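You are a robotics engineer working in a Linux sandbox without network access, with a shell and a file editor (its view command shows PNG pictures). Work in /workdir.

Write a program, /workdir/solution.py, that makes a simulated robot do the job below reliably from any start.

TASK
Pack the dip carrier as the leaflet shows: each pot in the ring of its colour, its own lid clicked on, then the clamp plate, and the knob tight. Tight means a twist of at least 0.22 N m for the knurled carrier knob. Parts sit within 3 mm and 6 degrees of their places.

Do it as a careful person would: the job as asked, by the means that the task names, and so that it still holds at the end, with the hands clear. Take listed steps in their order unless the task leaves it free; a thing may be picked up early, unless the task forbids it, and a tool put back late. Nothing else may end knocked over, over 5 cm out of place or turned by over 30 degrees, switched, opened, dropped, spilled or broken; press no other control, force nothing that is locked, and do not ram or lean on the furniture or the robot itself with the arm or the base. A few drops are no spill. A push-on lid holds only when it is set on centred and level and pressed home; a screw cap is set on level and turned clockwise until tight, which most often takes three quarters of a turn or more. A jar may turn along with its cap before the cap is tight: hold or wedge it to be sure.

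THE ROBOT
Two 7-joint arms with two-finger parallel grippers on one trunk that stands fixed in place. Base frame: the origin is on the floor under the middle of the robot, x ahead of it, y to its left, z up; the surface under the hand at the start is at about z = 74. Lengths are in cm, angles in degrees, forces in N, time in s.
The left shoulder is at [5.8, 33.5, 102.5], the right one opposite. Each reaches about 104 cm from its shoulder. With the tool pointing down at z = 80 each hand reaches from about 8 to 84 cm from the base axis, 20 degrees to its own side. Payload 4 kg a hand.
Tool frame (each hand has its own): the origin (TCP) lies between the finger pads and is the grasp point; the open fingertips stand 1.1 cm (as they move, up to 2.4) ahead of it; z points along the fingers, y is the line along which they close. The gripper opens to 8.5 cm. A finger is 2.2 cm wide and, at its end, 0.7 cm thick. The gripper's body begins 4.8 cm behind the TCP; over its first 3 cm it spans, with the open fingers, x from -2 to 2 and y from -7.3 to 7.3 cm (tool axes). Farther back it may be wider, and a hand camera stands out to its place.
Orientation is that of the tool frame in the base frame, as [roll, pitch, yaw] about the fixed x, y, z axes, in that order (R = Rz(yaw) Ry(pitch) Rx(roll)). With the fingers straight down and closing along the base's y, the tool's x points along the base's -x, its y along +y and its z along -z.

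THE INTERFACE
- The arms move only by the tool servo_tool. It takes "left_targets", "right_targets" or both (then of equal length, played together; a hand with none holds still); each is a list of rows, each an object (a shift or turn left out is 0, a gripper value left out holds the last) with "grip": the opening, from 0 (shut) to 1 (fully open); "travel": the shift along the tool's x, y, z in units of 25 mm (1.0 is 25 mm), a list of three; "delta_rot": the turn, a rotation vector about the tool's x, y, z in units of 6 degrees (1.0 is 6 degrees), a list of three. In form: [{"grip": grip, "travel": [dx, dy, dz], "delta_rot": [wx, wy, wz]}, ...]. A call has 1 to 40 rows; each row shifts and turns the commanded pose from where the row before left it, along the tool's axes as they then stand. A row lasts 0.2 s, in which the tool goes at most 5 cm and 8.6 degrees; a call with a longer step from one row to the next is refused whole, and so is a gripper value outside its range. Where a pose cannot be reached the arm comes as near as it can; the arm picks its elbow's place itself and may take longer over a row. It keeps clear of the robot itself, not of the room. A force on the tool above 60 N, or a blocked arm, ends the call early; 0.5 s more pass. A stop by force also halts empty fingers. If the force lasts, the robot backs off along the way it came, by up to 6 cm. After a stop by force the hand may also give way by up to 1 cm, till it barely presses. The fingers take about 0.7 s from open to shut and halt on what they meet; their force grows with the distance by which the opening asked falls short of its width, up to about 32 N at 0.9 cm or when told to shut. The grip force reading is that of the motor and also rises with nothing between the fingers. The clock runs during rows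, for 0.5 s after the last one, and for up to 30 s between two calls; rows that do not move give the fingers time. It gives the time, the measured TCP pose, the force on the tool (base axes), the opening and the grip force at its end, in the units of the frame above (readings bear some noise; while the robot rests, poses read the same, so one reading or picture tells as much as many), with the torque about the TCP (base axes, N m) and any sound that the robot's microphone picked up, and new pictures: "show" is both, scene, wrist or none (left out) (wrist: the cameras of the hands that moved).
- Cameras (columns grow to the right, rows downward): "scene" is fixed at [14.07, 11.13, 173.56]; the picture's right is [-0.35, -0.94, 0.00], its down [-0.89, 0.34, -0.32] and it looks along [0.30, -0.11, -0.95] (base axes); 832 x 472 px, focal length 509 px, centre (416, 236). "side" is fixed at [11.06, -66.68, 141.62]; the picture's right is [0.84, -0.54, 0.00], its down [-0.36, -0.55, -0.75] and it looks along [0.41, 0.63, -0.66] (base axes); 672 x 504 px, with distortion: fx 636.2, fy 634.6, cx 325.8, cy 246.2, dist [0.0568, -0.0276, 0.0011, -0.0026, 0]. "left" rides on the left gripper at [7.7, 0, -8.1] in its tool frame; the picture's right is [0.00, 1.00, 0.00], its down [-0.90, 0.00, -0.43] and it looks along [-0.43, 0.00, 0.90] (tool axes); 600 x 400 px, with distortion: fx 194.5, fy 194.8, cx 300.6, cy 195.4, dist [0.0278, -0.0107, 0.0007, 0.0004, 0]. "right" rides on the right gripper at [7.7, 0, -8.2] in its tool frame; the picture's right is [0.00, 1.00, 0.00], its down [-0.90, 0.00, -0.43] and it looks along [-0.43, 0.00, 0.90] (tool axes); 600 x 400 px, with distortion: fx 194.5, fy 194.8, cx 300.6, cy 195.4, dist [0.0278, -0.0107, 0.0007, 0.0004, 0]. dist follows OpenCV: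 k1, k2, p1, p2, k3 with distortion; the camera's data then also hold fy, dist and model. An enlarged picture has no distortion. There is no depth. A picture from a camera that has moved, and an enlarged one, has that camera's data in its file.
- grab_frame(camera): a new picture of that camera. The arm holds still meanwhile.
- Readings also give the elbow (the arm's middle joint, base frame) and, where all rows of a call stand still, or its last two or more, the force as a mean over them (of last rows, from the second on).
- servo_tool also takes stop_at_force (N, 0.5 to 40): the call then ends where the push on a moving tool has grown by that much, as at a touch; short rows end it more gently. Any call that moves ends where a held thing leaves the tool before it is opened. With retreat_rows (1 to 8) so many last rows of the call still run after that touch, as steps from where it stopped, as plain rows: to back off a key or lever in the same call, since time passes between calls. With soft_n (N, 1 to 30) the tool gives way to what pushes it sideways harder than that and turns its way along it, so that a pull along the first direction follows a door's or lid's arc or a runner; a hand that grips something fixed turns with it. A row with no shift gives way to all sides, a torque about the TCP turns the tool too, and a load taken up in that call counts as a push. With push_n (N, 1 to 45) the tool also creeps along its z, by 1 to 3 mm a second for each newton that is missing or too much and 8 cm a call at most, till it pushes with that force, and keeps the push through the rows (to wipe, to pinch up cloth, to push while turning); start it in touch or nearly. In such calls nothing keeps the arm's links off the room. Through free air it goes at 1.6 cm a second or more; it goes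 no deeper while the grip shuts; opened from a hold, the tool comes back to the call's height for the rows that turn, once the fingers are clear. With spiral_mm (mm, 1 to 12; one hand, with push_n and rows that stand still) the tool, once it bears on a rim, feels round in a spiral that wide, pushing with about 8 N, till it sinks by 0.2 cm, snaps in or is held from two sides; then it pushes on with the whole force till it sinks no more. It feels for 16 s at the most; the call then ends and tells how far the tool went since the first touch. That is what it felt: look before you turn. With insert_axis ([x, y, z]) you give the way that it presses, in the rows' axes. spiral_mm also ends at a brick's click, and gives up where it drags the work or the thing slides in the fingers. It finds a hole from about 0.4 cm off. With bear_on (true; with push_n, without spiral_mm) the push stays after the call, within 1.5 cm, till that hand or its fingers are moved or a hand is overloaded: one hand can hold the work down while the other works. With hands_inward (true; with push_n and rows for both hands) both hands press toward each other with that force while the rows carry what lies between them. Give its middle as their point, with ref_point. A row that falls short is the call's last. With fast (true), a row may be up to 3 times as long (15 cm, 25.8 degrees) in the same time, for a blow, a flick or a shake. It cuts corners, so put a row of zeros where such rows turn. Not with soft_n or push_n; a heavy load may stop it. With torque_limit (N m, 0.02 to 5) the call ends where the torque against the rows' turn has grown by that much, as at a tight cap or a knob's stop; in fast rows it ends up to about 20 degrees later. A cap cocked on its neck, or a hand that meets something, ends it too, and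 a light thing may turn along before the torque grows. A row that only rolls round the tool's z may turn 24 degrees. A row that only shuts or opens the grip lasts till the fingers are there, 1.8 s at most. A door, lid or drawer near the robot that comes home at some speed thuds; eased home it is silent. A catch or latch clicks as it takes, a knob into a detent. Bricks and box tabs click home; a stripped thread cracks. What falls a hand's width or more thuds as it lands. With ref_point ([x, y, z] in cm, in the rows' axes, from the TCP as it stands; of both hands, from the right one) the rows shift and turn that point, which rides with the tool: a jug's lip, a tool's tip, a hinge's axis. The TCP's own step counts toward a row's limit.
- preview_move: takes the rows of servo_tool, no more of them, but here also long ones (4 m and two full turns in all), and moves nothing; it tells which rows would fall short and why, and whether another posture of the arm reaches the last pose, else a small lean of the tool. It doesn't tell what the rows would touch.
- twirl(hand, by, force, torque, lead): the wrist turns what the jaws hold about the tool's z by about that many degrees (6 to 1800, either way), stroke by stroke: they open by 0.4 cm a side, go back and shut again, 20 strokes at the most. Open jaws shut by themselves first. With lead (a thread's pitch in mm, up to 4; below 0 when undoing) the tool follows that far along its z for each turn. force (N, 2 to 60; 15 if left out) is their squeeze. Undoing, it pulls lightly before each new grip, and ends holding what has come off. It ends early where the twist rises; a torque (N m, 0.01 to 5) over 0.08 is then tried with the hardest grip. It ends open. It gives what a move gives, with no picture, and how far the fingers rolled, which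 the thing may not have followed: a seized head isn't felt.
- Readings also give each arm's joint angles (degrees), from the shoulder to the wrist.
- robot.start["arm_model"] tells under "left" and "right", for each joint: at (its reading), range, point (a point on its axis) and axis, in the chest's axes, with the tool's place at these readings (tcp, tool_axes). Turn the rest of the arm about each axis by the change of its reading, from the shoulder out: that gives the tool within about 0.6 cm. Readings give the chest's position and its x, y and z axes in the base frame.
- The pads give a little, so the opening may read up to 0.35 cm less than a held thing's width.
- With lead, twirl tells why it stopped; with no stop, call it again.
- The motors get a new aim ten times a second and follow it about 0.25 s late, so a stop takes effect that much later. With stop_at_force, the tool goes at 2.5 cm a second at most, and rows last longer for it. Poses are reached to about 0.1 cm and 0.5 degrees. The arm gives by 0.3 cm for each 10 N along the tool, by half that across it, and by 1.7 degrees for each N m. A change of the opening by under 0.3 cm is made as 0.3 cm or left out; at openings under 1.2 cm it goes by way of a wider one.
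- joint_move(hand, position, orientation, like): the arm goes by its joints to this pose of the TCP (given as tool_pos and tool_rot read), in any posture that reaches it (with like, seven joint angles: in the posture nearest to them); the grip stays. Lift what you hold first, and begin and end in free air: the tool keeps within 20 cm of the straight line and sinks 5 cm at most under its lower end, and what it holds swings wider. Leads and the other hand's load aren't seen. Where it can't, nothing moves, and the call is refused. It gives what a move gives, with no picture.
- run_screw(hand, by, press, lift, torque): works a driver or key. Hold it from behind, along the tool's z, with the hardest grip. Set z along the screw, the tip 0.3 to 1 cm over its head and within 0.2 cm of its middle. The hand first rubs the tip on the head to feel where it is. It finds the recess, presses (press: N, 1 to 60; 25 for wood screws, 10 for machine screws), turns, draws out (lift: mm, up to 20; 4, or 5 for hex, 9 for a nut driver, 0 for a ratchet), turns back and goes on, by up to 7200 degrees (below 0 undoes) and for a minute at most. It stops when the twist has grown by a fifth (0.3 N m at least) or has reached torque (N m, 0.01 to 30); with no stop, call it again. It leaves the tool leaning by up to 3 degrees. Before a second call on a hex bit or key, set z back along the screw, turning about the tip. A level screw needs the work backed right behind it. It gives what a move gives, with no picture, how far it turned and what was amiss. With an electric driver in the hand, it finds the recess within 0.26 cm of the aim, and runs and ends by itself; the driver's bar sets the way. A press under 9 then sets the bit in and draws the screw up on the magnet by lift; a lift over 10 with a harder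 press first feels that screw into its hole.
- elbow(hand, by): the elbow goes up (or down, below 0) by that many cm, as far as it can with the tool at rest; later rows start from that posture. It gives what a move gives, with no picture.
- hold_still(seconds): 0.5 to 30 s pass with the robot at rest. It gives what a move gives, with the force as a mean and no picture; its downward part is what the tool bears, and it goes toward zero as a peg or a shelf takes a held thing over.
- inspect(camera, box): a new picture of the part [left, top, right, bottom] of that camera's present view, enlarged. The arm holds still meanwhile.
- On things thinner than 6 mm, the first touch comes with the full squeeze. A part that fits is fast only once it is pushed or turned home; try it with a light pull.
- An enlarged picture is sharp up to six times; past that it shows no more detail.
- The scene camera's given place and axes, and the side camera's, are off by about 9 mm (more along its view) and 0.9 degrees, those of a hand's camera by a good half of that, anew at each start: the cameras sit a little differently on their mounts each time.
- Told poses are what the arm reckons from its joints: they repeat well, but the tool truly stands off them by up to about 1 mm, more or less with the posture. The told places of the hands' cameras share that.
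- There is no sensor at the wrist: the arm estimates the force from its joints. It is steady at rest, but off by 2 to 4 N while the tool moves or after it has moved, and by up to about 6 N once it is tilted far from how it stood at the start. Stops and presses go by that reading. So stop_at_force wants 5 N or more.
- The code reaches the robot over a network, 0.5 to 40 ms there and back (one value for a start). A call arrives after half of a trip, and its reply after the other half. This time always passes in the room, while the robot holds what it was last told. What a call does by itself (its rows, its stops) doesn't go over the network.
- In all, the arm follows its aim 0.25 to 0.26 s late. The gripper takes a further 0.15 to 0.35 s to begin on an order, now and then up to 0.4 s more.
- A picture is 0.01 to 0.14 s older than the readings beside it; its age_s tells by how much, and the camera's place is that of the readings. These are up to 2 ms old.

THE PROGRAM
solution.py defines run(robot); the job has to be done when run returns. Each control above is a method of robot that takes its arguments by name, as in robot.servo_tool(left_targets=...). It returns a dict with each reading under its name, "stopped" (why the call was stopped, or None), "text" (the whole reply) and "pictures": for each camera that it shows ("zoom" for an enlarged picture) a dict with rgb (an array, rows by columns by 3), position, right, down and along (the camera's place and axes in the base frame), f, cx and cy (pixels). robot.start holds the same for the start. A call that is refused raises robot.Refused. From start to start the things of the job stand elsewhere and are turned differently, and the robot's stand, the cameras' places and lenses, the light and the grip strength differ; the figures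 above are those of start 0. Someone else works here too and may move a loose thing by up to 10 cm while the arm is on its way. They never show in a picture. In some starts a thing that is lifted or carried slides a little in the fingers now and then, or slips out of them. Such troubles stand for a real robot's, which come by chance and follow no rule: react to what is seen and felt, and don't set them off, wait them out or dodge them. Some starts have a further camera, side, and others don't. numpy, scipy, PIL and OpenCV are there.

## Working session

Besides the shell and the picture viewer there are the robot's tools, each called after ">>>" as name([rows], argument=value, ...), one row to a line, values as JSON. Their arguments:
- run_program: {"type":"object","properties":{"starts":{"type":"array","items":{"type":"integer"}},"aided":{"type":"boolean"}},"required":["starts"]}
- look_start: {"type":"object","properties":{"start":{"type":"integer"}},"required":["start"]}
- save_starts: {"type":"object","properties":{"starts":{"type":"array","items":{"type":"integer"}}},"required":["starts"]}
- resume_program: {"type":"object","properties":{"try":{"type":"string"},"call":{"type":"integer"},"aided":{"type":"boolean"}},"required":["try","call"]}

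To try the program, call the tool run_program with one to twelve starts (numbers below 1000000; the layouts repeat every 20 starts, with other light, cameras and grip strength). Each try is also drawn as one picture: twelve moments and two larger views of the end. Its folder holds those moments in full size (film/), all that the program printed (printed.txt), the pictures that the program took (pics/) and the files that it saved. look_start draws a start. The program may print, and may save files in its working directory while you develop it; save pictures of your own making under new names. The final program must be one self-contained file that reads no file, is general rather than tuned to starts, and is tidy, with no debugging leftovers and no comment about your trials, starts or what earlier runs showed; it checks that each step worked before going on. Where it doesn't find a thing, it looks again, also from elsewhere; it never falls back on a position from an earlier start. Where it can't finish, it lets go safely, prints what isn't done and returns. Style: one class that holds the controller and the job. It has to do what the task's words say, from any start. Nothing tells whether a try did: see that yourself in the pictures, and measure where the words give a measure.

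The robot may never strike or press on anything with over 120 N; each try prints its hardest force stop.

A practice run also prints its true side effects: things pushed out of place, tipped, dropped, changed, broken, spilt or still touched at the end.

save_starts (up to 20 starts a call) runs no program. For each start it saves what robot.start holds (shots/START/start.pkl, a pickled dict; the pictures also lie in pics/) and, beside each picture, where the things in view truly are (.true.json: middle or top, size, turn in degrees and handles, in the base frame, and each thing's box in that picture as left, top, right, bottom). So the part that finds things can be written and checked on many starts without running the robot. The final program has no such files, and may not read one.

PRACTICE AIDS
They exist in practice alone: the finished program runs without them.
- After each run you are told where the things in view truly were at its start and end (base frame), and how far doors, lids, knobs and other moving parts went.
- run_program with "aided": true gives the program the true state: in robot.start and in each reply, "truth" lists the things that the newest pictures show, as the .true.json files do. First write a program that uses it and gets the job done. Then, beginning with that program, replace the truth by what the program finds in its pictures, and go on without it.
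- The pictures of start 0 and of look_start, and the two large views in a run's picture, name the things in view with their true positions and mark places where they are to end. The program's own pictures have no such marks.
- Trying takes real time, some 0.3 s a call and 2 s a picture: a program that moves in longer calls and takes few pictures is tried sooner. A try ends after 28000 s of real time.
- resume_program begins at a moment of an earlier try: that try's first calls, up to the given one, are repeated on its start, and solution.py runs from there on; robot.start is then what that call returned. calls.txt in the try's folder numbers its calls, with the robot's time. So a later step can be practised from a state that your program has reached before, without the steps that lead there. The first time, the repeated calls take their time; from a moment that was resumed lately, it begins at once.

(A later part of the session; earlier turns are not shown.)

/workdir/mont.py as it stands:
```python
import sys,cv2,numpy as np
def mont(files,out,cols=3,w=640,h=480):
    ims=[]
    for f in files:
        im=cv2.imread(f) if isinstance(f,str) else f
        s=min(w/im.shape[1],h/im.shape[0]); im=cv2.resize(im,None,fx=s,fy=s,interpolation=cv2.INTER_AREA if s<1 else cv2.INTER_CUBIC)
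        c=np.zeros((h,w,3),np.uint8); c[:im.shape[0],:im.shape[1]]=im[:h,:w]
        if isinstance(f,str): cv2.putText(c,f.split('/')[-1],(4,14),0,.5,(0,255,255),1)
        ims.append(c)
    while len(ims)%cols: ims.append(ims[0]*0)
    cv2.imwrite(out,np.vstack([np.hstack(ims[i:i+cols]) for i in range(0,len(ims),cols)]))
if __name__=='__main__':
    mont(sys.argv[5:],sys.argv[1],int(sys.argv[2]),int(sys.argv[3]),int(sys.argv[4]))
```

```bash
cd /workdir; cat vis.py
```

```text
"""Pack the dip carrier: pots into their rings, lids clicked on, clamp plate, knob tight.

Lengths are in cm, angles in degrees, forces in N. Every part is round, so it is found by
fitting its outline to the edges in the hand cameras' pictures.
"""
from types import SimpleNamespace as Record

import cv2
import numpy as np
from scipy.ndimage import gaussian_filter1d, maximum_filter, maximum_filter1d
from scipy.optimize import least_squares, linear_sum_assignment
from scipy.spatial.transform import Rotation

UP = np.array([0.0, 0.0, 1.0])
COLOURS = ("white", "blue", "green", "yellow", "red")
STEPS = [(kind, colour) for kind in ("pot", "lid") for colour in COLOURS] + [("plate", None), ("knob", None)]
TABLE_Z, BOARD = 74.0, 0.8
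BASE_RADIUS, BASE_HEIGHT = 10.3, 1.6
RING_CIRCLE, RING_OUTER, RING_INNER, RING_HEIGHT = 6.8, 3.07, 2.44, 1.25
POST_RADIUS, POST_HEIGHT = 0.4, 7.3
RINGS = RING_CIRCLE * np.array([[np.cos(a), np.sin(a), 0] for a in np.radians(72 * np.arange(5))])

# A part's place is the middle of its top face (the plate's: of its hub; the carrier's: of its
# base). Its solids are cylinders, as (radius, top, bottom) along its axis from there.
SOLIDS = {
    "pot": [(2.35, 0, -4.0)],
    "lid": [(2.75, 0, -1.1)],
    "plate": [(1.3, 0, -1.4), (5.8, -1.4, -1.7)],
    "knob": [(1.7, 0, -1.9), (1.0, -1.9, -2.5)],
    "carrier": [(POST_RADIUS, POST_HEIGHT, 0)],
}
# Height of a packed part's top over the carrier's base.
SEATS = {"pot": 4.0, "lid": 4.3, "plate": 6.0, "knob": 8.5}


# ---------------------------------------------------------------- geometry

def unit(v):
    return v / np.maximum(np.linalg.norm(v, axis=-1, keepdims=True), 1e-9)


def turn(vector):
    return Rotation.from_rotvec(vector, degrees=True).as_matrix()


def swing(a, b):
    """The shortest rotation that takes direction a to direction b."""
    return turn(unit(np.cross(a, b)) * angle(a, b))


def angle(a, b):
    return float(np.degrees(np.arctan2(np.linalg.norm(np.cross(a, b)), np.dot(a, b))))


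def flat_distance(a, b):
    return float(np.hypot(a[0] - b[0], a[1] - b[1]))


def make_body(kind, pos, rot=None, colour=None):
    return Record(kind=kind, colour=colour, pos=np.array(pos, float),
                  rot=np.eye(3) if rot is None else rot, score=0.0, misses={colour: 0.0})


def moved(body, pos=None, rot=None):
    return make_body(body.kind, body.pos if pos is None else pos,
                     body.rot if rot is None else rot, body.colour)


def tilt_of(body):
    return angle(body.rot[:, 2], UP)


def cylinders(body):
    """The body's solids as (middle of the top, axis, radius, length)."""
    axis = body.rot[:, 2]
    return [(body.pos + axis * top, axis, radius, top - bottom)
            for radius, top, bottom in SOLIDS[body.kind]]


def z_range(body):
    """Height of the body's lowest and highest point."""
    heights = [top[2] - axis[2] * depth + side * radius * np.hypot(axis[0], axis[1])
               for top, axis, radius, length in cylinders(body)
               for depth in (0, length) for side in (-1, 1)]
    return min(heights), max(heights)


def tip_reach(width):
    """How far the fingertips stand ahead of the TCP; they swing on 5.7 cm links."""
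    return np.sqrt(5.714 ** 2 - (width / 2 - 0.49) ** 2) - 3.27


def finger_cylinders(pos, rot, width):
    """Pads, brackets and links of both fingers, coarsely."""
    layout = [(-0.7, 0.4, 0, 0.42), (0, 0.4, 0, 0.42), (0.7, 0.4, 0, 0.42),
              (0, 1.0, 0.9, 0.95), (0, 1.9, 3.7, 1.9)]
    return [(pos + rot @ [x, side * (width / 2 + out), tip_reach(width) - back], rot[:, 2], radius, 8.0)
            for side in (-1, 1) for x, out, back, radius in layout]


def hidden(points, view, bodies):
    """Which points lie behind the fingers or one of the bodies."""
    blocked = np.zeros(len(points), bool)
    ray = view.eye - points
    for top, axis, radius, length in view.fingers + [c for body in bodies for c in cylinders(body)]:
        start = points - top
        h, dh = start @ axis, ray @ axis + 1e-9
        ends = np.sort([-h / dh, (-length - h) / dh], axis=0).clip(0.004, 1)
        side, dside = start - np.outer(h, axis), ray - np.outer(dh, axis)
        t = np.clip(-(side * dside).sum(1) / ((dside ** 2).sum(1) + 1e-9), ends[0], ends[1])
        blocked |= (ends[0] < ends[1]) & (((side + t[:, None] * dside) ** 2).sum(1) < radius ** 2)
    return blocked


# ---------------------------------------------------------------- outlines

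def contour(style, radius, height, count, centre=(0, 0, 0), bottom=None):
    """Rows (x, y, z, radius, a, b, straight) of points on one visible edge of a cylinder.

    A point lies a + b * graze round from the side that faces the camera, graze being the
    angle at which the line of sight touches the wall.
    """
    s = (np.arange(count) + 0.5) / count * 2 - 1
    a, b, z = {
        "rim": (np.pi * s, 0 * s, height + 0 * s),
        "foot": (0 * s, 0.85 * s, height + 0 * s),
        "back": (np.pi + 1.6 * s, 0 * s, height + 0 * s),
        "well": (np.pi + 1.1 * s, 0 * s, height + 0 * s),
        "wall": (0 * s, np.sign(s), height + np.abs(s) * ((bottom or 0) - height)),
    }[style]
    return np.column_stack([centre[0] + 0 * s, centre[1] + 0 * s, z, radius + 0 * s, a, b,
                            (style == "wall") + 0 * s])


OUTLINES = {kind: np.vstack(rows) for kind, rows in {
    "pot": [contour("back", 2.29, -0.03, 28), contour("rim", 2.05, 0, 48), contour("foot", 2.34, -3.88, 22),
            contour("well", 2.05, -0.75, 14), contour("wall", 2.35, -0.5, 20, bottom=-3.7)],
    "lid": [contour("rim", 2.75, -0.08, 72), contour("foot", 2.75, -1.1, 28)],
    "plate": [contour("rim", 5.8, -1.4, 90), contour("rim", 1.3, 0, 24), contour("rim", 0.46, 0, 12),
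              contour("foot", 1.3, -1.4, 8), contour("wall", 1.3, -0.2, 6, bottom=-1.2)],
    "knob": [contour("back", 1.6, -0.22, 24), contour("rim", 1.6, -0.22, 32), contour("foot", 1.7, -1.92, 26),
             contour("wall", 1.72, -0.55, 14, bottom=-1.8)],
    "carrier": [contour("rim", BASE_RADIUS, 0, 90), contour("rim", 0.32, POST_HEIGHT, 8)]
    + [rows for ring in RINGS for rows in (
        contour("rim", RING_OUTER, RING_HEIGHT, 36, ring), contour("foot", RING_OUTER, 0, 12, ring),
        contour("rim", RING_INNER, RING_HEIGHT - 0.2, 28, ring))],
}.items()}


def outline(body, eye, rows=None):
    """Points on the body's edges as seen from the eye, their tangents, and which are in sight."""
    rows = OUTLINES[body.kind] if rows is None else rows
    axis, radius, straight = body.rot[:, 2], rows[:, 3], rows[:, 6] > 0
    centres = body.pos + rows[:, :3] @ body.rot.T
    above = (eye - centres) @ axis
    toward = eye - centres - np.outer(above, axis) + 1e-6 * body.rot[:, 0]
    distance = np.linalg.norm(toward, axis=1)
    toward = unit(toward)
    phase = (rows[:, 4] + rows[:, 5] * np.arccos(np.minimum(radius / distance, 1)))[:, None]
    outward = toward * np.cos(phase) + np.cross(axis, toward) * np.sin(phase)
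    tangents = np.where(straight[:, None], axis, np.cross(axis, outward))
    in_sight = (rows[:, 5] == 0) | (distance > radius + 0.12 * np.abs(above))
    return centres + outward * radius[:, None], tangents, in_sight


# ---------------------------------------------------------------- pictures

def make_view(picture, mount, tool, width):
    """A picture made ready for edge fitting; mount is the camera's error (shift, turn)."""
    rgb = picture["rgb"].astype(np.float32)
    image = cv2.GaussianBlur(np.log(rgb + 0.4 * rgb.mean(2, keepdims=True) + 14), (0, 0), 0.8)
    axes = Rotation.from_matrix(np.array([picture[k] for k in ("right", "down", "along")]).T).as_matrix()
    view = Record(rgb=rgb, image=image, told=(np.array(picture["position"], float), axes),
                  f=picture["f"], centre=np.array([picture["cx"], picture["cy"]]) - 0.5,
                  grain=float(np.median(np.linalg.norm(image[:, 2:] - image[:, :-2], axis=2))) / 2,
                  fingers=finger_cylinders(*tool, width))
    return remount(view, mount)


def remount(view, mount):
    view.eye = view.told[0] + view.told[1] @ mount[:3]
    view.axes = view.told[1] @ turn(mount[3:])
    return view


def project(view, points):
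    local = (points - view.eye) @ view.axes
    return view.centre + view.f * local[..., :2] / np.maximum(local[..., 2:], 0.1)


def in_frame(view, pixels, margin=4):
    height, width = view.image.shape[:2]
    return ((pixels > margin) & (pixels < [width - 1 - margin, height - 1 - margin])).all(-1)


def sample(image, pixels):
    return cv2.remap(image, pixels.astype(np.float32), None, cv2.INTER_LINEAR,
                     borderMode=cv2.BORDER_REPLICATE)


def scan_edges(body, view, reach, others=()):
    """Scan the picture across the body's outline, by reach cm to either side.

    Gives for each point in sight the edges along its scan line (0..1), where they lie (cm), and
    how a shift and a turn of the body move the point along that line.
    """
    points, tangents, keep = outline(body, view.eye)
    pixels = project(view, points)
    keep &= in_frame(view, pixels)
    keep[keep] = ~hidden(points[keep], view, others)
    if keep.sum() < 8:
        return None
    points, tangents, pixels = points[keep], tangents[keep], pixels[keep]
    along = unit(project(view, points + 0.01 * tangents) - pixels)
    across = along[:, ::-1] * [1, -1]
    motion = np.stack([((project(view, points + step) - pixels) * across).sum(1)
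                       for step in 0.01 * np.eye(3)], 1) / 0.01
    scale = np.linalg.norm(motion, axis=1).mean()
    half = int(np.ceil(reach * scale)) + 3
    line = pixels[:, None] + across[:, None] * np.arange(-half - 1, half + 2)[:, None]
    strips = [sample(view.image, line + k * along[:, None]) for k in (-1.8, 0, 1.8)]
    mean = sum(strips) / 3
    slope = np.linalg.norm(mean[:, 2:] - mean[:, :-2], axis=2) / 2
    skew = np.linalg.norm(strips[2] - strips[0], axis=2)[:, 1:-1] / 3.6
    before, after = np.roll(slope, 1, 1), np.roll(slope, -1, 1)
    peak = (slope >= before) & (slope > after)
    peak[:, [0, -1]] = False
    floor = 1.5 * view.grain + 0.006
    edges = peak * slope ** 3 / (slope ** 3 + floor ** 3) * np.clip(1 - (1.5 * skew / (slope + 1e-6)) ** 2, 0, 1)
    edges *= np.sqrt(slope / (maximum_filter1d(slope, 7, axis=1) + 1e-6))
    shift = np.where(peak, 0.5 * (before - after) / np.minimum(before - 2 * slope + after, -1e-6), 0)
    motion /= scale
    return Record(points=points, pixels=pixels, across=across, scale=scale, half=half, edges=edges,
                  offsets=(np.arange(-half, half + 1) + shift) / scale,
                  motion=np.hstack([motion, np.radians(np.cross(points - body.pos, motion))]))


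def nearest_edges(scan, blur):
    """For each point of a scan the offset of its likeliest edge, and how well that fits (0..1)."""
    blur = max(blur, 0.9 / scan.scale)
    fits = scan.edges * np.exp(-0.5 * (scan.offsets / blur) ** 2)
    rows, best = np.arange(len(fits)), fits.argmax(1)
    return scan.offsets[rows, best], fits[rows, best]


def fit(body, views, spread, reach, others=(), frame=np.eye(3), give_up=0.0):
    """The body, moved so that its outline lies on the pictures' edges, with a score (0..1).

    spread is the doubt about its place and turn (along, then about the frame's axes), reach how
    far off its outline may be. A random search closes in, least squares finish.
    """
    random = np.random.default_rng(1)
    axes = np.kron(np.eye(2), frame)
    stiffness = axes @ np.diag(1 / np.maximum(spread, 1e-3) ** 2) @ axes.T
    body, total = moved(body), np.zeros(6)
    stages = [r for r in reach * 0.62 ** np.arange(8) if r > 0.07]
    for stage, search in [(r, True) for r in stages] + [(r, False) for r in (0.07, 0.045, 0.03)]:
        scans = [s for s in (scan_edges(body, v, 2.5 * stage, others) for v in views) if s]
        if not scans:
            return body
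        if give_up and stage < 0.5 * reach and np.hstack([nearest_edges(s, stage / 2)[1] for s in scans]).mean() < give_up:
            return body
        motion = np.vstack([s.motion for s in scans])
        if search:
            root = np.linalg.cholesky(np.linalg.inv(motion.T @ motion / len(motion) * 5 / stage ** 2 + stiffness))
            tables = [gaussian_filter1d(s.edges, max(0.22 * stage * s.scale, 0.7), axis=1, mode="constant")
                      * 2.5 * max(0.22 * stage * s.scale, 0.7) for s in scans]
            step = np.zeros(6)
            for size in (1.0, 0.5, 0.25):
                steps = step + size * random.standard_normal((300, 6)) @ root.T
                steps[0] = step
                gain = -0.008 * len(motion) * np.einsum("ij,jk,ik->i", steps + total, stiffness, steps + total)
                for s, table in zip(scans, tables):
                    cells = np.rint(s.motion @ steps.T * s.scale + s.half).clip(0, 2 * s.half).astype(int)
                    gain += np.take_along_axis(np.minimum(table, 1), cells, 1).sum(0)
                step = steps[gain.argmax()]
        else:
            offsets, weights = np.hstack([nearest_edges(s, stage) for s in scans])
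            weighted = motion.T * weights / 0.08 ** 2
            step = np.linalg.solve(weighted @ motion + stiffness, weighted @ offsets - stiffness @ total)
        total += step
        body.pos, body.rot = body.pos + step[:3], turn(step[3:]) @ body.rot
    body.score = support(body, views, others)
    return body


def support(body, views, others=()):
    """The share of the body's outline that the pictures show as edges."""
    scans = [s for s in (scan_edges(body, v, 0.15, others) for v in views) if s]
    if sum(len(s.points) for s in scans) < 28:
        return 0.0
    return float(np.concatenate([nearest_edges(s, 0.05)[1] for s in scans]).mean())


def shades(body, views, patch, others=()):
    """The colours seen at the points of a patch of the body, as shares of red, green and blue."""
    seen = [np.empty((0, 3))]
    for view in views:
        points, _, keep = outline(body, view.eye, patch)
        pixels = project(view, points)
        keep &= in_frame(view, pixels) & ~hidden(points, view, others)
        seen.append(sample(view.rgb, pixels[None])[0][keep] + 2)
    seen = np.vstack(seen)
    return seen / seen.sum(1, keepdims=True)


GRID = 0.2


def circle_map(view, xs, ys, z, radius, blur=0.2):
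    """For each cell of a level grid, how much of a circle about it the picture shows."""
    pixels = project(view, np.stack([*np.meshgrid(xs, ys, indexing="ij"), np.full((len(xs), len(ys)), z)], -1))
    level = cv2.GaussianBlur(sample(view.image, pixels), (0, 0), 0.7)
    gx, gy = (cv2.Sobel(level, cv2.CV_32F, *d, scale=1 / 8) for d in ((0, 1), (1, 0)))
    xx, yy, xy = (gx * gx).sum(2), (gy * gy).sum(2), (gx * gy).sum(2)
    norm = in_frame(view, pixels) / (cv2.dilate(xx + yy, np.ones((3, 3))) + 0.03 ** 2)
    span = np.arange(-int(radius / GRID) - 4, int(radius / GRID) + 5) * GRID
    u, v = np.meshgrid(span, span, indexing="ij")
    ring = np.exp(-0.5 * ((np.hypot(u, v) - radius) / blur) ** 2) * GRID / (4 * np.pi * radius)
    phase = 2 * np.arctan2(v, u)
    return sum(cv2.filter2D(field * norm, -1, ring * wave, borderType=cv2.BORDER_CONSTANT)
               for field, wave in ((xx - yy, np.cos(phase)), (2 * xy, np.sin(phase))))


def load_of(carrier, kinds):
    """All that may hide the carrier once parts of these kinds are on it."""
    return [make_body(kind, carrier.pos + carrier.rot @ place + UP * SEATS[kind])
            for kind in kinds for place in (RINGS if kind in PATCHES else [np.zeros(3)])]


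def spot_carrier(view, z, kinds):
    """The likeliest place of the five rings in one picture; parts of these kinds may be in them."""
    xs, ys = view.eye[0] + np.arange(-35, 35, GRID), view.eye[1] + np.arange(-40, 40, GRID)
    circles = [(RING_HEIGHT, RING_OUTER), (RING_HEIGHT, RING_INNER)]
    circles += [(SEATS[kind], CIRCLES[kind][0]) for kind in kinds if kind in PATCHES]
    rings = sum(circle_map(view, xs, ys, z + height, radius) for height, radius in circles)
    base = circle_map(view, xs, ys, z, BASE_RADIUS, 0.3)
    best = (-np.inf, None)
    for yaw in range(0, 72, 3):
        shifts = np.rint(RINGS @ turn(UP * yaw).T / GRID).astype(int)
        votes = 3 * base + sum(np.roll(rings, -shift[:2], (0, 1)) for shift in shifts)
        i, j = np.unravel_index(votes.argmax(), votes.shape)
        if votes[i, j] > best[0]:
            best = (votes[i, j], make_body("carrier", [xs[i], ys[j], z], turn(UP * yaw)))
    return fit(best[1], [view], (1, 1, 1, 1, 1, 4), 0.4, load_of(best[1], kinds))


def calibrate(carrier, views):
    """The camera's error on its mount and the carrier's place, from views round the carrier."""
    matches = []
    for view in views:
        seen = fit(carrier, [view], (1, 1, 1, 1, 1, 3), 1.1)
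        scan = scan_edges(seen, view, 0.15)
        if seen.score > 0.4:
            offsets, weights = nearest_edges(scan, 0.05)
            matches.append((view, (scan.points - seen.pos) @ seen.rot, scan, offsets, np.sqrt(weights)))
    if len(matches) < 3:
        return None

    def placed(x):
        return moved(carrier, carrier.pos + [x[6], x[7], 0], turn(UP * x[8]) @ carrier.rot)

    def misfit(x):
        body = placed(x)
        errors = [weights * (((project(remount(view, x[:6]), body.pos + local @ body.rot.T) - scan.pixels)
                              * scan.across).sum(1) / scan.scale - offsets)
                  for view, local, scan, offsets, weights in matches]
        return np.concatenate(errors + [0.1 * x[:6]])

    result = least_squares(misfit, np.zeros(9))
    return result.x[:6], placed(result.x)


# ---------------------------------------------------------------- finding parts

# For each kind: radius and height of its plainest circle, and its lean over a board's edge.
CIRCLES = {"pot": (2.2, 4.0, 18), "lid": (2.75, 1.0, 13), "plate": (5.8, 0.3, 5), "knob": (1.6, 2.3, 37)}
# Rough shares of red, green and blue under warm light; they only serve to name the rings.
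TINTS = np.array([[.46, .33, .21], [.25, .31, .44], [.31, .51, .18], [.62, .36, .02], [.81, .13, .06]])


def resting(kind, xy, rot, floor):
    """A part with its top over xy and its lowest point at that height."""
    body = make_body(kind, [xy[0], xy[1], 0], rot)
    body.pos[2] = floor - z_range(body)[0]
    return body


def spot_parts(views, centre, span, floor, kinds, fixed):
    """The loose parts of these kinds within span of the centre, upright or leaning on an edge.

    They lie near the height floor, be that beside the carrier or on it; fixed is the carrier
    and what is packed.
    """
    carrier = fixed[0]
    xs, ys = (c + np.arange(-span, span, GRID) for c in centre[:2])
    within = np.hypot(xs[:, None] - carrier.pos[0], ys - carrier.pos[1]) < BASE_RADIUS + 1
    allowed = within if floor > carrier.pos[2] else ~within
    spots = []
    for kind in kinds:
        radius, height, _ = CIRCLES[kind]
        votes = allowed * sum(circle_map(v, xs, ys, floor + height, radius, 0.3).clip(0) for v in views)
        peaks = np.argwhere((votes == maximum_filter(votes, 15)) & (votes > 0.1))
        peaks = sorted(peaks, key=lambda p: -votes[tuple(p)])[:3 if kind == "plate" else 14]
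        spots += [(kind, (xs[i], ys[j])) for i, j in peaks]

    def taken(xy, parts):
        return any(flat_distance(xy, part.pos) < CIRCLES[part.kind][0] + 0.8 for part in parts)

    fits = []
    for heading in (None, *np.radians(np.arange(0, 360, 60))):
        for kind, xy in spots:
            if heading is None:
                guess = resting(kind, xy, None, floor)
            elif taken(xy, [body for body in fits if body.score > 0.6]):
                continue
            else:
                lean = turn(CIRCLES[kind][2] * np.array([np.cos(heading), np.sin(heading), 0]))
                guess = resting(kind, xy, lean, floor - BOARD / 2)
            body = fit(guess, views, (1, 1, 0.7, 12, 12, 0), 0.7, fixed, give_up=0.2)
            if (body.score > 0.38 and abs(z_range(body)[0] - floor) < 0.9 and tilt_of(body) < 48
                    and not any(b.kind == kind and np.linalg.norm(b.pos - body.pos) < 1 for b in fixed)):
                fits.append(body)
    parts = []
    for body in sorted(fits, key=lambda b: -b.score):
        if not taken(body.pos, parts):
            parts.append(body)
    return parts


def ring_tints(carrier, views):
    """For each colour its ring's number and how this camera sees that colour."""
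    seen = np.array([np.median(shades(carrier, views, contour("rim", 2.8, RING_HEIGHT, 40, ring)), axis=0)
                     for ring in RINGS])
    rings = linear_sum_assignment(np.linalg.norm(TINTS[:, None] - seen, axis=2))[1]
    return rings, seen[rings]


# Where pots and lids show their colour.
PATCHES = {"pot": np.vstack([contour("rim", 2.2, 0, 24)] + [contour("foot", 2.35, z, 12) for z in (-0.8, -1.6, -2.4)]),
           "lid": np.vstack([contour("rim", radius, 0, 24) for radius in (1.2, 2.2)])}


def colour_misses(body, views, tints, others):
    """For each ring colour, how much worse it suits a part than the best one.

    Glare and reflections pale a colour, so its strongest samples count; white shows no other.
    """
    def hues(shares):
        balanced = shares / tints[0]
        return balanced @ np.exp(2j * np.pi * np.arange(3) / 3) / balanced.sum(1)

    if body.kind not in PATCHES:
        return {None: 0.0}
    ratios = hues(shades(body, views, PATCHES[body.kind], others))[:, None] / hues(tints[1:])
    if len(ratios) < 8:
        return {}
    strengths = np.r_[0.4, np.quantile(ratios.real - np.abs(ratios.imag), 0.9, axis=0)]
    return dict(zip(COLOURS, strengths.max() - strengths))
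```

```bash
cd /workdir; sed -n 300,356p ctl.py; cat dbg.py; cat lg.sh; cat pv.py; ls runs | tail -15
```

```text
        known = [part for part in self.loose.values() if all(flat_distance(part.pos, b.pos) > 2 for b in bodies)]
        parts, names = known + bodies, [name for name in STEPS if name not in self.packed]
        for body in bodies:
            misses = colour_misses(body, views, self.tints[self.hand], [part for part in parts if part is not body])
            body.misses = {colour: weight * miss for colour, miss in misses.items()}
        trusts = [np.clip(part.score, 0.3, 0.55) for part in known] + [body.score for body in bodies]
        gains = np.array([[max(trust - part.misses.get(colour, 1), 0) * (part.kind == kind)
                           for part, trust in zip(parts, trusts)] for kind, colour in names])
        self.loose = {names[i]: parts[j] for i, j in zip(*linear_sum_assignment(-gains)) if gains[i, j] > 0}
        for name, part in self.loose.items():
            part.colour = name[1]

    def search(self, names, first=()):
        """Survey more and more of the table, until these parts are known."""
        for centre in [*first, *AREAS]:
            missing = [name for name in names if name not in self.loose]
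            if missing:
                self.survey(centre, missing[0])

    def refit(self, name, views, reach):
        """A loose part as these views show it; None if the last of them doesn't, or shows another."""
        part, others = self.loose.pop(name), self.around(name)
        seen = fit(part, views, (1, 1, 0.4, 5, 5, 0), reach, others)
        if support(seen, views[-1:], others) < 0.43:
            return None
        if tilt_of(seen) < 3.5:
            seen = fit(moved(seen, rot=np.eye(3)), views, (1, 1, 0.4, 0, 0, 0), 0.15, others)
        self.note([seen], views, weight=6)
        return seen if self.loose.get(name) is seen else None

    # ------------------------------------------------------------ picking up

    def best_yaw(self, hand, part, hold):
        """The cost and yaw of the best tool pose at a part: within reach, and with room for the fingers."""
        bodies = self.around((part.kind, part.colour))
        options = []
        for twist in range(30, 301, 6):
            yaw = yaw_at(hand, part.pos, twist)
            pos, rot = tool_pose(part, hold, yaw)
            camera, reach = pos + rot @ CAMERA, stretch(hand, pos, rot)
            cost = (8 * max(1.3 - clearance(pos, rot, GRIPS[part.kind][0] + SPARE, bodies), 0)
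                    + abs(twist - 80) / 100 + 8 * abs(rot[2, 1]) + 0.5 * max(pos[2] + 6 - camera[2], 0)
                    + 0.5 * max(20 - camera[0], camera[0] - self.carrier.pos[0] - 17, 0)
                    + 0.5 * max(28 - reach, reach - 68, 0) + 8 * max(26 - reach, reach - 70.5, 0)
                    + sum(4 for h, p, r in self.shunned
                          if h == hand and flat_distance(p, pos) < 2 and np.abs(r - rot).max() < 0.35)
                    + sum(5 * (line @ rot[:, 1]) ** 4 for p, line in self.blocked if flat_distance(p, pos) < 2))
            options.append((cost, yaw))
        return min(options)

    def plan(self, name):
        """The hand, hold and yaw that suit both where the part lies and its seat."""
        part, best = self.loose[name], (np.inf,)
        options = [(bool(lean) + abs(lean) / (4 * GRIPS[part.kind][1]) + 0.3 * max(-SIDES[hand] * part.pos[1], 0), hand, lean)
                   for hand in SIDES for lean in range(-28, 29, 4)]
        for extra, hand, lean in sorted(options):
            if extra < best[0]:


# ================================================================ practice wrapper
import pickle, time, traceback
np.set_printoptions(precision=2, suppress=True, linewidth=200)
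LOG = open('log.txt', 'w', buffering=1)
def log(*a): print(*a, file=LOG)
def show(b): return 'None' if b is None else f'{b.colour or ""} {b.kind} {b.pos} t{tilt_of(b):.1f} s{b.score:.2f}'
DBG = Record(twists=[], n=0, calls=0, depth=0, quiet=0)
_fit = fit
def fit(body, views, *a, **k):
    r = _fit(body, views, *a, **k)
    if not DBG.quiet: log('      fit', show(r), 'd', r.pos - body.pos, 'pics', [v.n for v in views])
    return r
def _quiet(f):
    def g(*a, **k):
        DBG.quiet += 1
        try: r = f(*a, **k)
        finally: DBG.quiet -= 1
        if f.__name__ == 'spot_parts':
            for b in r: log('      spot', show(b))
        if f.__name__ == 'calibrate' and r: log('      cal', r[0], r[1].pos)
        return r
    return g
spot_parts = _quiet(spot_parts); calibrate = _quiet(calibrate)
class Spy:
    def __init__(s, robot): s.r = robot; s.start = robot.start; s.Refused = robot.Refused; s.p = None
    def __getattr__(s, name):
        def f(**k):
            r = getattr(s.r, name)(**k); DBG.calls += 1
            if name == 'inspect': s.pic = r['pictures']['zoom']; return r
            h = s.p.hand; rows = k.get(h + '_targets', [])
            log(f'    #{DBG.calls} {name[:5]} {h[0]} n{len(rows)}', {a: b for a, b in k.items() if 'targets' not in a and a != 'hand'} or '', 'g%.2f' % rows[0]['grip'] if rows and 'grip' in rows[0] else '',
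                't', r.get('time_s'), r.get(h + '_tool_pos'), r.get(h + '_tool_rot'), 'F', r.get(h + '_force'), 'Mz', r.get(h + '_moment', [0] * 3)[2], 'w', r.get(h + '_gripper_width'), 'J', np.round(r.get(h + '_joint angles', [0] * 7)).astype(int).tolist(),
                ('e', np.array(r[h + '_tool_pos']) - s.p.aims[h][0])[1] if h in s.p.aims else '', (r.get('stopped') or '')[:70], {a: b for a, b in r.items() if not a.startswith(('left', 'right', 'chest', 'stopped')) and a not in ('text', 'pictures', 'time_s', 'stopped', 'truth')} or '')
            return r
        return f
def _trace(name):
    f = getattr(Packer, name)
    def g(self, *a, **k):
        log(f'> {name}', *[x for x in a if isinstance(x, (str, tuple))], f'(after call {DBG.calls})')
        if name == 'pack': pickle.dump({k: v for k, v in self.__dict__.items() if k not in ('robot', 'state')}, open(f'state{DBG.calls}.pkl', 'wb'))
        try: return f(self, *a, **k)
        except RuntimeError as e:
            log(f'!! {name}: {e}'); raise
    setattr(Packer, name, g)
for _n in 'find_carrier survey pack carry sight click tighten on_seat put_back press_lids_again'.split():
    if hasattr(Packer, _n): _trace(_n)
_plan = Packer.plan
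def plan(self, name):
    t = time.process_time(); r = _plan(self, name); part = self.loose[name]; pos, rot = tool_pose(part, r[1], r[2])
    log(f'  PLAN {show(part)} {r[0]} lean {np.degrees(np.arcsin(r[1].rot[0, 2])):.0f} twist {(r[2] - yaw_at(r[0], part.pos, 0)) * SIDES[r[0]]:.0f} d {stretch(r[0], pos, rot):.1f} clear {clearance(pos, rot, GRIPS[part.kind][0] + SPARE, self.around(name)):.1f} cpu {time.process_time() - t:.1f}')
    return r
Packer.plan = plan
_stroke = Packer.stroke
def stroke(self, span):
    r = _stroke(self, span); log(f'  STROKE {span} {r[1]:.2f} {r[0]} {self.sounds}'); DBG.twists.append(('S' if r[0] else '') + '%d' % (100 * r[1])); return r
Packer.stroke = stroke
_look = Packer.look
def look(self, target, radius):
    v = _look(self, target, radius); DBG.n += 1; v.n = DBG.n
    p = dict(self.robot.pic); p['rgb'] = cv2.imencode('.png', p['rgb'])[1]
    p.update(tool=self.pose(), hand=self.hand, width=self.width(), mount=self.mounts.get(self.hand, np.zeros(6)))
    pickle.dump(p, open(f'v{DBG.n:03d}.pkl', 'wb')); log(f'    look {DBG.n}', v.rgb.shape, 'grain %.3f' % v.grain)
    return v
Packer.look = look
def run(robot):
    spy = Spy(robot); p = Packer(spy); spy.p = p; t = time.time()
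    try: MAIN(p)
    except Exception: traceback.print_exc(file=LOG); print(traceback.format_exc()[-600:])
    print('twists', *DBG.twists[9:40], 'pops', p.sounds.count('pop'), p.sounds.count('snap'), 'calls', DBG.calls, 'pics', DBG.n, 'sim', p.state['time_s'], 'real %.0f' % (time.time() - t))
def MAIN(p): p.run()
def resume(p, path):
    p.__dict__.update(pickle.load(open('/workdir/runs/' + path, 'rb'))); p.__dict__.setdefault('aims', {})
#!/bin/sh
# compact log view: lg.sh run 'from' 'to' [J]
if [ -z "$4" ]; then K='s/ J \[[^]]*\]//'; else K='s/ F \[[^]]*\] Mz [-0-9.]*//'; fi
sed -n "/$2/,/$3/p" runs/$1/log.txt | sed -e "$K" -e "s/'stop_at_force'/saf/" -e 's/servo //' -e 's/stopped in row \([0-9]*\) ([a-z]* hand): the force.*/STOP\1/' -e 's/, /,/g' -e 's/^ *//' -e 's/  */ /g' | grep -v '^look' | cut -c1-170
import sys,pickle,cv2,numpy as np
from mont import mont
def loadv(d,n):
    p=pickle.load(open(f'{d}/v{n:03d}.pkl','rb')); p['rgb']=cv2.imdecode(p['rgb'],1); return p
def view(S,d,n):
    p=loadv(d,n); return S.make_view(p,p['mount'],p['tool'],p['width'])
if __name__=='__main__':
    d=sys.argv[1]; ims=[]
    for n in sys.argv[2:]:
        im=loadv(d,int(n))['rgb'][...,::-1]; im=(255*(im/255.)**.7).astype(np.uint8).copy(); cv2.putText(im,n,(4,20),0,.7,(0,255,255),2); ims.append(im)
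    mont(ims,'v/s.png',min(3,len(ims)),600,400)
017_start9
018_start13
018_start14
019_start120
019_start121
019_start122
019_start123
019_start124
019_start125
019_start126
019_start137
019_start14
019_start17
019_start3
019_start6
```

View /workdir/runs/019_start125/film.png

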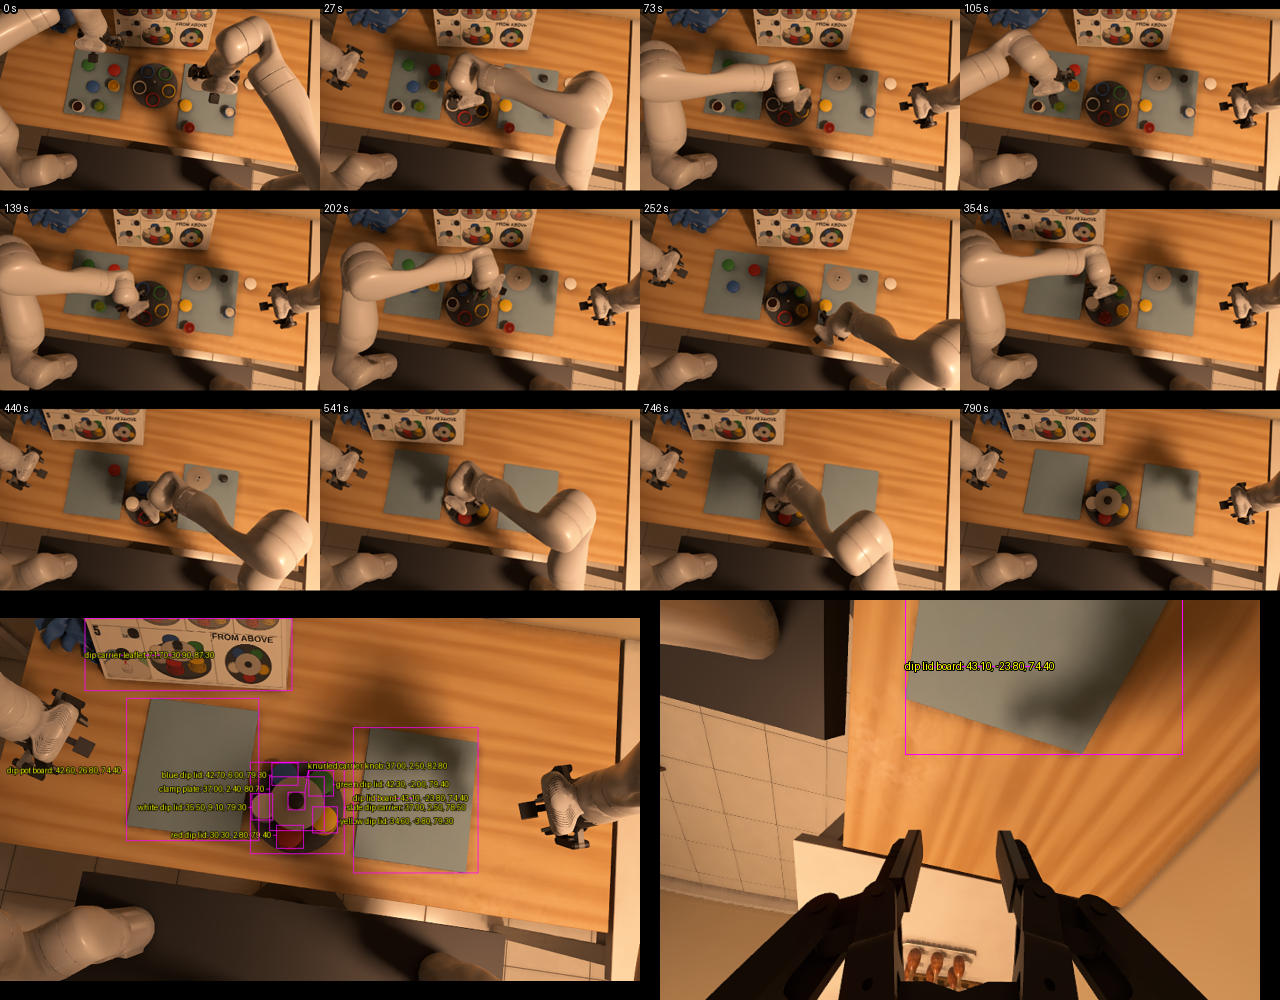

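```bash
cd /workdir; ls runs/019_start125 | grep -v pkl; ls runs/019_start125/film; awk '/ t [0-9]/{for(i=1;i<=NF;i++) if($i=="t"){t=$(i+1)}} t>245 && t<360' runs/019_start125/log.txt | sed -e "s/'stop_at_force'/saf/" -e 's/servo //' -e 's/stopped in row \([0-9]*\) ([a-z]* hand): the force.*/STOP\1/' -e 's/, /,/g' -e 's/^ *//' -e 's/  */ /g' | grep -v '^look' | grep -v '^fit' | cut -c1-170
```

```text
calls.txt
film
film.png
log.txt
pics
printed.txt
solution.py
00_0s.png
01_27s.png
02_73s.png
03_105s.png
04_139s.png
05_202s.png
06_252s.png
07_354s.png
08_440s.png
09_541s.png
10_746s.png
11_790s.png
#146 r n10 t 247.5 [29.41,-17.19,89.71] [179.8,0.1,138.6] F [1.6,-1.6,-1.6] Mz 0.04 w 5.92 J [5,12,-33,127,10,43,93] [0.03 0.03 0.08] 
#147 r n1 g0.69 t 248.2 [29.43,-17.2,89.73] [179.8,0.1,138.5] F [1.6,-1.7,-1.6] Mz 0.05 w 5.92 J [5,12,-33,127,10,43,93] [0.05 0.02 0.1 ] 
#149 r n4 t 249.7 [28.87,-16.5,85.17] [-180.0,0.0,138.5] F [-0.7,-0.3,-0.4] Mz -0.02 w 5.92 J [11,19,-30,131,17,33,84] [0.09 0.02 0.1 ] 
#150 r n8 {saf: 10} t 251.8 [28.85,-16.52,82.06] [-180.0,0.0,138.5] F [1.9,-1.4,-1.6] Mz 0.08 w 5.92 J [16,24,-25,134,23,26,79] [ 0.07 -0. 0.09] 
#151 r n1 t 252.6 [28.86,-16.52,82.08] [-180.0,0.0,138.5] F [2.0,-1.4,-1.6] Mz 0.09 w 5.92 J [16,24,-25,134,23,26,79] [ 0.08 -0. 0.11] 
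#153 r n3 t 253.8 [28.77,-16.52,81.48] [-180.0,0.0,138.5] F [1.0,-0.4,0.8] Mz -0.02 w 5.92 J [17,25,-24,134,24,25,78] [ 0. -0.01 0.08] 
#154 r n11 {saf: 7} t 256.6 [28.85,-16.5,78.68] [-180.0,0.0,138.5] F [0.0,0.4,-1.7] Mz -0.11 w 5.92 J [22,29,-18,136,29,19,73] [0.08 0.01 0.08] 
#155 r n1 g0.00 t 258.2 [28.86,-16.5,78.7] [-180.0,0.0,138.5] F [0.1,0.5,-1.7] Mz -0.1 w 4.66 J [22,29,-18,136,29,19,73] [0.09 0.01 0.1 ] 
> carry (after call 155)
#156 r n9 t 260.6 [28.86,-16.47,85.31] [-180.0,0.0,138.5] F [0.6,-1.3,-3.0] Mz 0.06 w 4.66 J [10,19,-31,131,18,34,84] [0. 0.03 0.08] 
#157 r n12 t 263.5 [30.34,2.94,85.28] [-179.8,0.1,176.1] F [0.6,-0.9,-0.3] Mz 0.0 w 4.66 J [31,37,-38,104,29,50,94] [0.04 0.07 0.05] 
> sight (after call 157)
#159 r n7 t 265.6 [30.44,2.95,81.33] [-179.8,0.1,176.1] F [1.8,0.3,-1.5] Mz -0.07 w 4.66 J [33,40,-35,106,32,44,91] [0.05 0.07 0.08] 
#160 r n3 t 266.7 [30.44,2.88,81.29] [179.7,0.0,176.1] F [1.0,1.1,-1.7] Mz -0.05 w 4.66 J [32,40,-35,106,32,43,91] [0.05 0. 0.04] 
#161 r n15 {saf: 7} t 270.2 [30.42,2.84,79.49] [-180.0,-0.1,176.1] F [-0.1,-1.0,4.3] Mz -0.03 w 4.66 J [33,42,-33,107,34,41,90] [ 0.03 -0.04 0.24] 
#162 r n1 g0.69 t 271.8 [30.41,2.83,79.5] [179.8,0.0,176.1] F [0.2,-0.1,-0.2] Mz -0.02 w 5.88 J [33,42,-33,107,34,41,90] [ 0.02 -0.05 0.25] 
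> on_seat ('pot','red') (after call 162)
#163 r n7 t 273.8 [30.46,2.83,87.36] [179.8,0.0,176.1] F [1.5,0.1,-1.0] Mz -0.06 w 5.88 J [29,35,-40,103,27,52,95] [ 0.05 0.02 -0.24] 
> pack ('lid','white') (after call 164)
PLAN white lid [ 52.94 -42.01 75.18] t0.2 s0.81 right lean 0 twist 78 d 48.2 clear 4.7 cpu 0.1
#165 r n3 t 275.0 [30.41,2.81,87.96] [179.8,0.0,176.1] F [0.4,-0.2,-1.9] Mz -0.13 w 5.88 J [29,34,-40,102,27,53,96] [-0.05 -0.02 -0.04] 
#166 r n15 t 278.6 [52.9,-42.96,87.3] [-179.6,0.3,91.7] F [-0.1,-2.0,-1.9] Mz 0.02 w 5.88 J [-22,35,-16,94,12,53,93] [-0.08 0.02 0.04] 
#167 r n1 g0.79 t 279.7 [52.94,-42.98,87.32] [-179.6,0.3,91.7] F [-0.2,-1.3,-1.4] Mz -0.05 w 6.7 J [-22,35,-16,94,12,53,93] [-0.04 -0. 0.06] 
#169 r n4 t 281.2 [52.87,-42.02,82.71] [-179.8,0.1,91.7] F [0.7,-0.9,-0.4] Mz 0.07 w 6.7 J [-21,39,-16,97,14,46,91] [-0.03 0. 0.04] 
#170 r n11 {saf: 10} t 283.9 [52.84,-42.05,78.26] [-179.8,0.1,91.7] F [0.0,-1.8,-0.9] Mz 0.09 w 6.7 J [-20,43,-14,99,15,40,90] [-0.06 -0.03 0.09] 
#171 r n1 t 284.6 [52.85,-42.05,78.28] [-179.9,0.1,91.7] F [0.0,-1.8,-0.9] Mz 0.09 w 6.7 J [-20,43,-14,99,15,40,90] [-0.05 -0.03 0.11] 
#173 r n3 t 285.9 [52.87,-42.07,77.69] [-179.9,0.1,91.7] F [1.6,-1.2,-0.8] Mz -0.02 w 6.7 J [-20,44,-14,99,16,39,89] [-0.03 -0.05 0.1 ] 
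#174 r n6 {saf: 7} t 287.6 [52.88,-42.06,76.24] [-179.8,0.1,91.7] F [0.5,-1.1,-0.8] Mz 0.07 w 6.7 J [-20,45,-13,99,16,37,89] [-0.02 -0.04 0.05] 
#175 r n1 g0.00 t 289.3 [52.88,-42.06,76.26] [-179.8,0.1,91.7] F [0.4,-1.1,-0.6] Mz 0.07 w 5.48 J [-20,45,-13,99,16,37,89] [-0.02 -0.04 0.07] 
> carry (after call 175)
#176 r n10 t 291.9 [52.82,-42.09,83.59] [-179.8,0.1,91.7] F [0.4,0.3,-1.9] Mz -0.02 w 5.48 J [-22,38,-16,97,14,47,91] [-0.06 -0.03 0.04] 
#177 r n40 t 300.4 [45.73,16.96,83.56] [-179.9,0.1,147.0] F [1.6,-0.2,-1.4] Mz -0.02 w 5.48 J [43,58,-22,56,20,70,85] [10.3 8.03 0.01] 
#178 r n9 t 302.7 [35.41,8.94,83.54] [-179.7,-0.3,156.9] F [1.0,-0.9,-1.3] Mz 0.08 w 5.48 J [39,44,-26,89,22,53,85] [-0.02 0.01 -0.01] 
> sight (after call 178)
#180 r n4 t 304.2 [35.52,8.88,82.38] [179.7,-0.1,156.9] F [0.6,0.7,-1.9] Mz 0.04 w 5.48 J [39,44,-26,90,23,51,84] [ 0.02 -0.07 0.03] 
#181 r n9 {saf: 7} t 306.5 [35.53,8.95,81.27] [179.7,-0.1,156.9] F [0.7,0.4,-0.1] Mz -0.01 w 5.48 J [40,45,-25,90,23,50,84] [ 0.03 0. -0. ] 
#182 r n1 g0.79 t 307.7 [35.53,8.95,81.27] [179.7,-0.1,156.9] F [0.7,0.4,0.0] Mz 0.0 w 6.7 J [40,45,-25,90,23,50,84] [ 0.03 0. -0. ] 
> click ('lid','white') (after call 182)
#183 r n4 t 309.0 [35.45,8.89,83.81] [179.7,-0.1,156.9] F [0.9,-0.4,0.7] Mz -0.03 w 6.7 J [39,43,-26,89,22,53,84] [ 0.06 -0.05 -0.01] 
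#184 r n1 g0.00 t 310.5 [35.44,8.89,83.79] [179.7,-0.1,156.9] F [0.9,-0.3,0.6] Mz -0.02 w 0.0 J [39,43,-26,89,22,53,84] [ 0.05 -0.05 -0.03] 
#185 r n11 {saf: 6} t 313.4 [35.46,8.97,82.44] [179.8,-0.1,156.9] F [0.6,-0.2,-0.9] Mz -0.04 w 0.0 J [39,44,-26,90,23,51,84] [0.07 0.03 0.42] STOP11
#186 r n10 {'push_n': 30} t 315.9 [35.49,9.03,82.27] [179.5,0.2,156.8] F [-2.3,-8.8,29.6] Mz -0.05 w 0.0 J [40,44,-26,90,23,50,83] {'heard': 'snap'}
#187 r n5 t 317.5 [35.5,8.96,84.69] [179.5,0.2,156.8] F [1.0,-0.5,-0.6] Mz 0.05 w 0.0 J [39,42,-27,89,22,54,84] [ 0.04 -0.04 -1.63] 
#188 r n1 g1.00 t 319.0 [35.45,8.96,84.72] [179.6,0.0,156.8] F [0.6,-0.2,-0.6] Mz -0.09 w 8.51 J [39,42,-27,89,22,54,84] [-0.01 -0.04 -1.6 ] 
> on_seat ('lid','white') (after call 188)
#189 r n4 t 320.4 [35.48,8.93,87.88] [179.6,0.0,156.8] F [0.8,0.4,-1.7] Mz -0.09 w 8.51 J [38,40,-28,87,21,58,85] [ 0.04 -0.01 -0.02] 
> pack ('lid','blue') (after call 190)
PLAN blue lid [40.87 27.84 75.87] t1.2 s0.73 left lean 0 twist 78 d 35.8 clear 3.8 cpu 0.1
#191 r n16 t 324.3 [38.06,-42.01,100.04] [-179.9,-0.1,105.5] F [1.1,-1.4,-1.4] Mz -0.04 w 8.51 J [-24,7,-9,108,1,65,120] [ 0.06 -0.01 0.04] 
#192 l n7 t 326.2 [41.23,29.0,87.74] [-179.5,-1.1,-111.4] F [-1.5,1.1,0.8] Mz -0.04 w 5.88 J [-20,24,-32,117,16,44,89] [-0.01 -0.02 -0.18] 
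#193 l n1 g0.79 t 327.4 [41.23,28.99,87.74] [-179.5,-1.1,-111.4] F [-1.5,1.2,0.8] Mz -0.04 w 6.7 J [-20,24,-32,117,16,44,89] [-0.01 -0.03 -0.18] 
#195 l n4 t 328.8 [40.81,27.81,83.37] [-180.0,-0.3,-111.4] F [-0.9,0.8,1.0] Mz 0.05 w 6.7 J [-13,28,-28,121,22,36,81] [-0.01 -0.06 -0.11] 
#196 l n11 {saf: 10} t 331.5 [40.79,27.82,78.82] [-180.0,-0.3,-111.4] F [0.2,-0.9,2.1] Mz -0.16 w 6.7 J [-9,34,-23,123,27,28,76] [-0.03 -0.05 -0.16] 
#197 l n1 t 332.3 [40.81,27.84,78.85] [-180.0,-0.2,-111.4] F [0.2,-0.9,2.1] Mz -0.15 w 6.7 J [-9,34,-23,123,27,28,76] [-0.01 -0.03 -0.13] 
#199 l n3 t 333.5 [40.85,27.86,78.26] [-180.0,-0.3,-111.4] F [-0.7,-0.7,2.1] Mz 0.07 w 6.7 J [-8,35,-22,123,28,27,76] [ 0.03 -0.02 -0.14] 
#200 l n6 {saf: 7} t 335.3 [40.81,27.85,76.86] [-180.0,-0.3,-111.4] F [0.8,0.9,2.4] Mz 0.02 w 6.7 J [-6,37,-20,124,29,24,75] [-0.01 -0.03 -0.14] 
#201 l n1 g0.00 t 336.9 [40.81,27.85,76.88] [-180.0,-0.2,-111.4] F [0.7,0.9,2.6] Mz 0.02 w 5.48 J [-7,37,-20,124,29,24,75] [-0.01 -0.03 -0.12] 
> carry (after call 201)
#202 l n9 t 339.3 [40.85,27.83,83.26] [-180.0,-0.2,-111.4] F [-0.9,-0.1,-0.6] Mz -0.11 w 5.48 J [-13,29,-28,121,22,36,81] [ 0.04 -0.02 -0.1 ] 
#203 l n13 t 342.4 [42.67,5.93,83.23] [179.9,-0.2,-150.9] F [-1.0,0.8,0.4] Mz 0.0 w 5.48 J [13,41,-37,101,31,49,87] [-0.11 -0.02 -0.13] 
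> sight (after call 203)
#205 l n4 t 343.9 [42.59,5.92,82.07] [179.9,-0.2,-150.9] F [-0.3,-0.2,1.8] Mz 0.1 w 5.48 J [13,42,-36,101,32,48,86] [-0.06 -0. -0.11] 
#206 l n3 t 345.0 [42.67,5.9,82.17] [-179.9,0.2,-150.9] F [-0.5,-0.1,0.6] Mz 0.01 w 5.48 J [14,42,-36,102,32,47,86] [ 0.02 -0.02 -0.01] 
#207 l n9 {saf: 7} t 347.4 [42.63,5.94,81.07] [-179.9,0.2,-150.9] F [-0.8,-0.2,2.8] Mz 0.11 w 5.48 J [14,43,-35,102,33,46,85] [-0.02 0.02 -0.03] 
#208 l n1 g0.79 t 348.5 [42.63,5.94,81.07] [-179.9,0.2,-150.9] F [-0.9,-0.2,3.0] Mz 0.1 w 6.62 J [14,43,-35,102,33,46,85] [-0.02 0.02 -0.03] 
> click ('lid','blue') (after call 208)
#209 l n4 t 349.8 [42.81,5.89,83.79] [-179.9,0.2,-150.9] F [-1.0,0.3,0.2] Mz -0.14 w 6.62 J [13,40,-37,100,31,50,87] [ 0.01 -0.05 -0.03] 
#210 l n1 g0.00 t 351.4 [42.79,5.89,83.78] [-179.9,0.2,-150.9] F [-1.0,0.3,0.1] Mz -0.14 w 0.0 J [13,40,-37,100,31,50,87] [-0.01 -0.05 -0.04] 
#211 l n11 {saf: 6} t 353.8 [42.75,5.94,82.43] [-180.0,0.2,-150.9] F [0.0,-0.8,2.9] Mz -0.08 w 0.0 J [13,41,-36,101,32,48,86] [-0.05 0. 0.41] STOP9
#212 l n10 {'push_n': 30} t 356.3 [42.77,5.86,82.25] [-179.7,0.4,-150.9] F [-5.7,4.0,29.9] Mz 0.09 w 0.0 J [13,42,-36,102,32,47,86] {'heard': 'snap'}
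#213 l n5 t 357.9 [42.81,5.9,84.91] [-179.8,0.2,-150.4] F [-0.6,0.9,-0.9] Mz -0.08 w 0.0 J [12,39,-38,100,30,51,88] [ 0.08 0.04 -1.41] 
#214 l n1 g1.00 t 359.4 [42.78,5.94,84.92] [-179.8,0.2,-150.8] F [-0.3,0.2,0.1] Mz -0.04 w 8.51 J [12,39,-38,100,30,51,88] [ 0.05 0.08 -1.4 ] 
> on_seat ('lid','blue') (after call 214)
```

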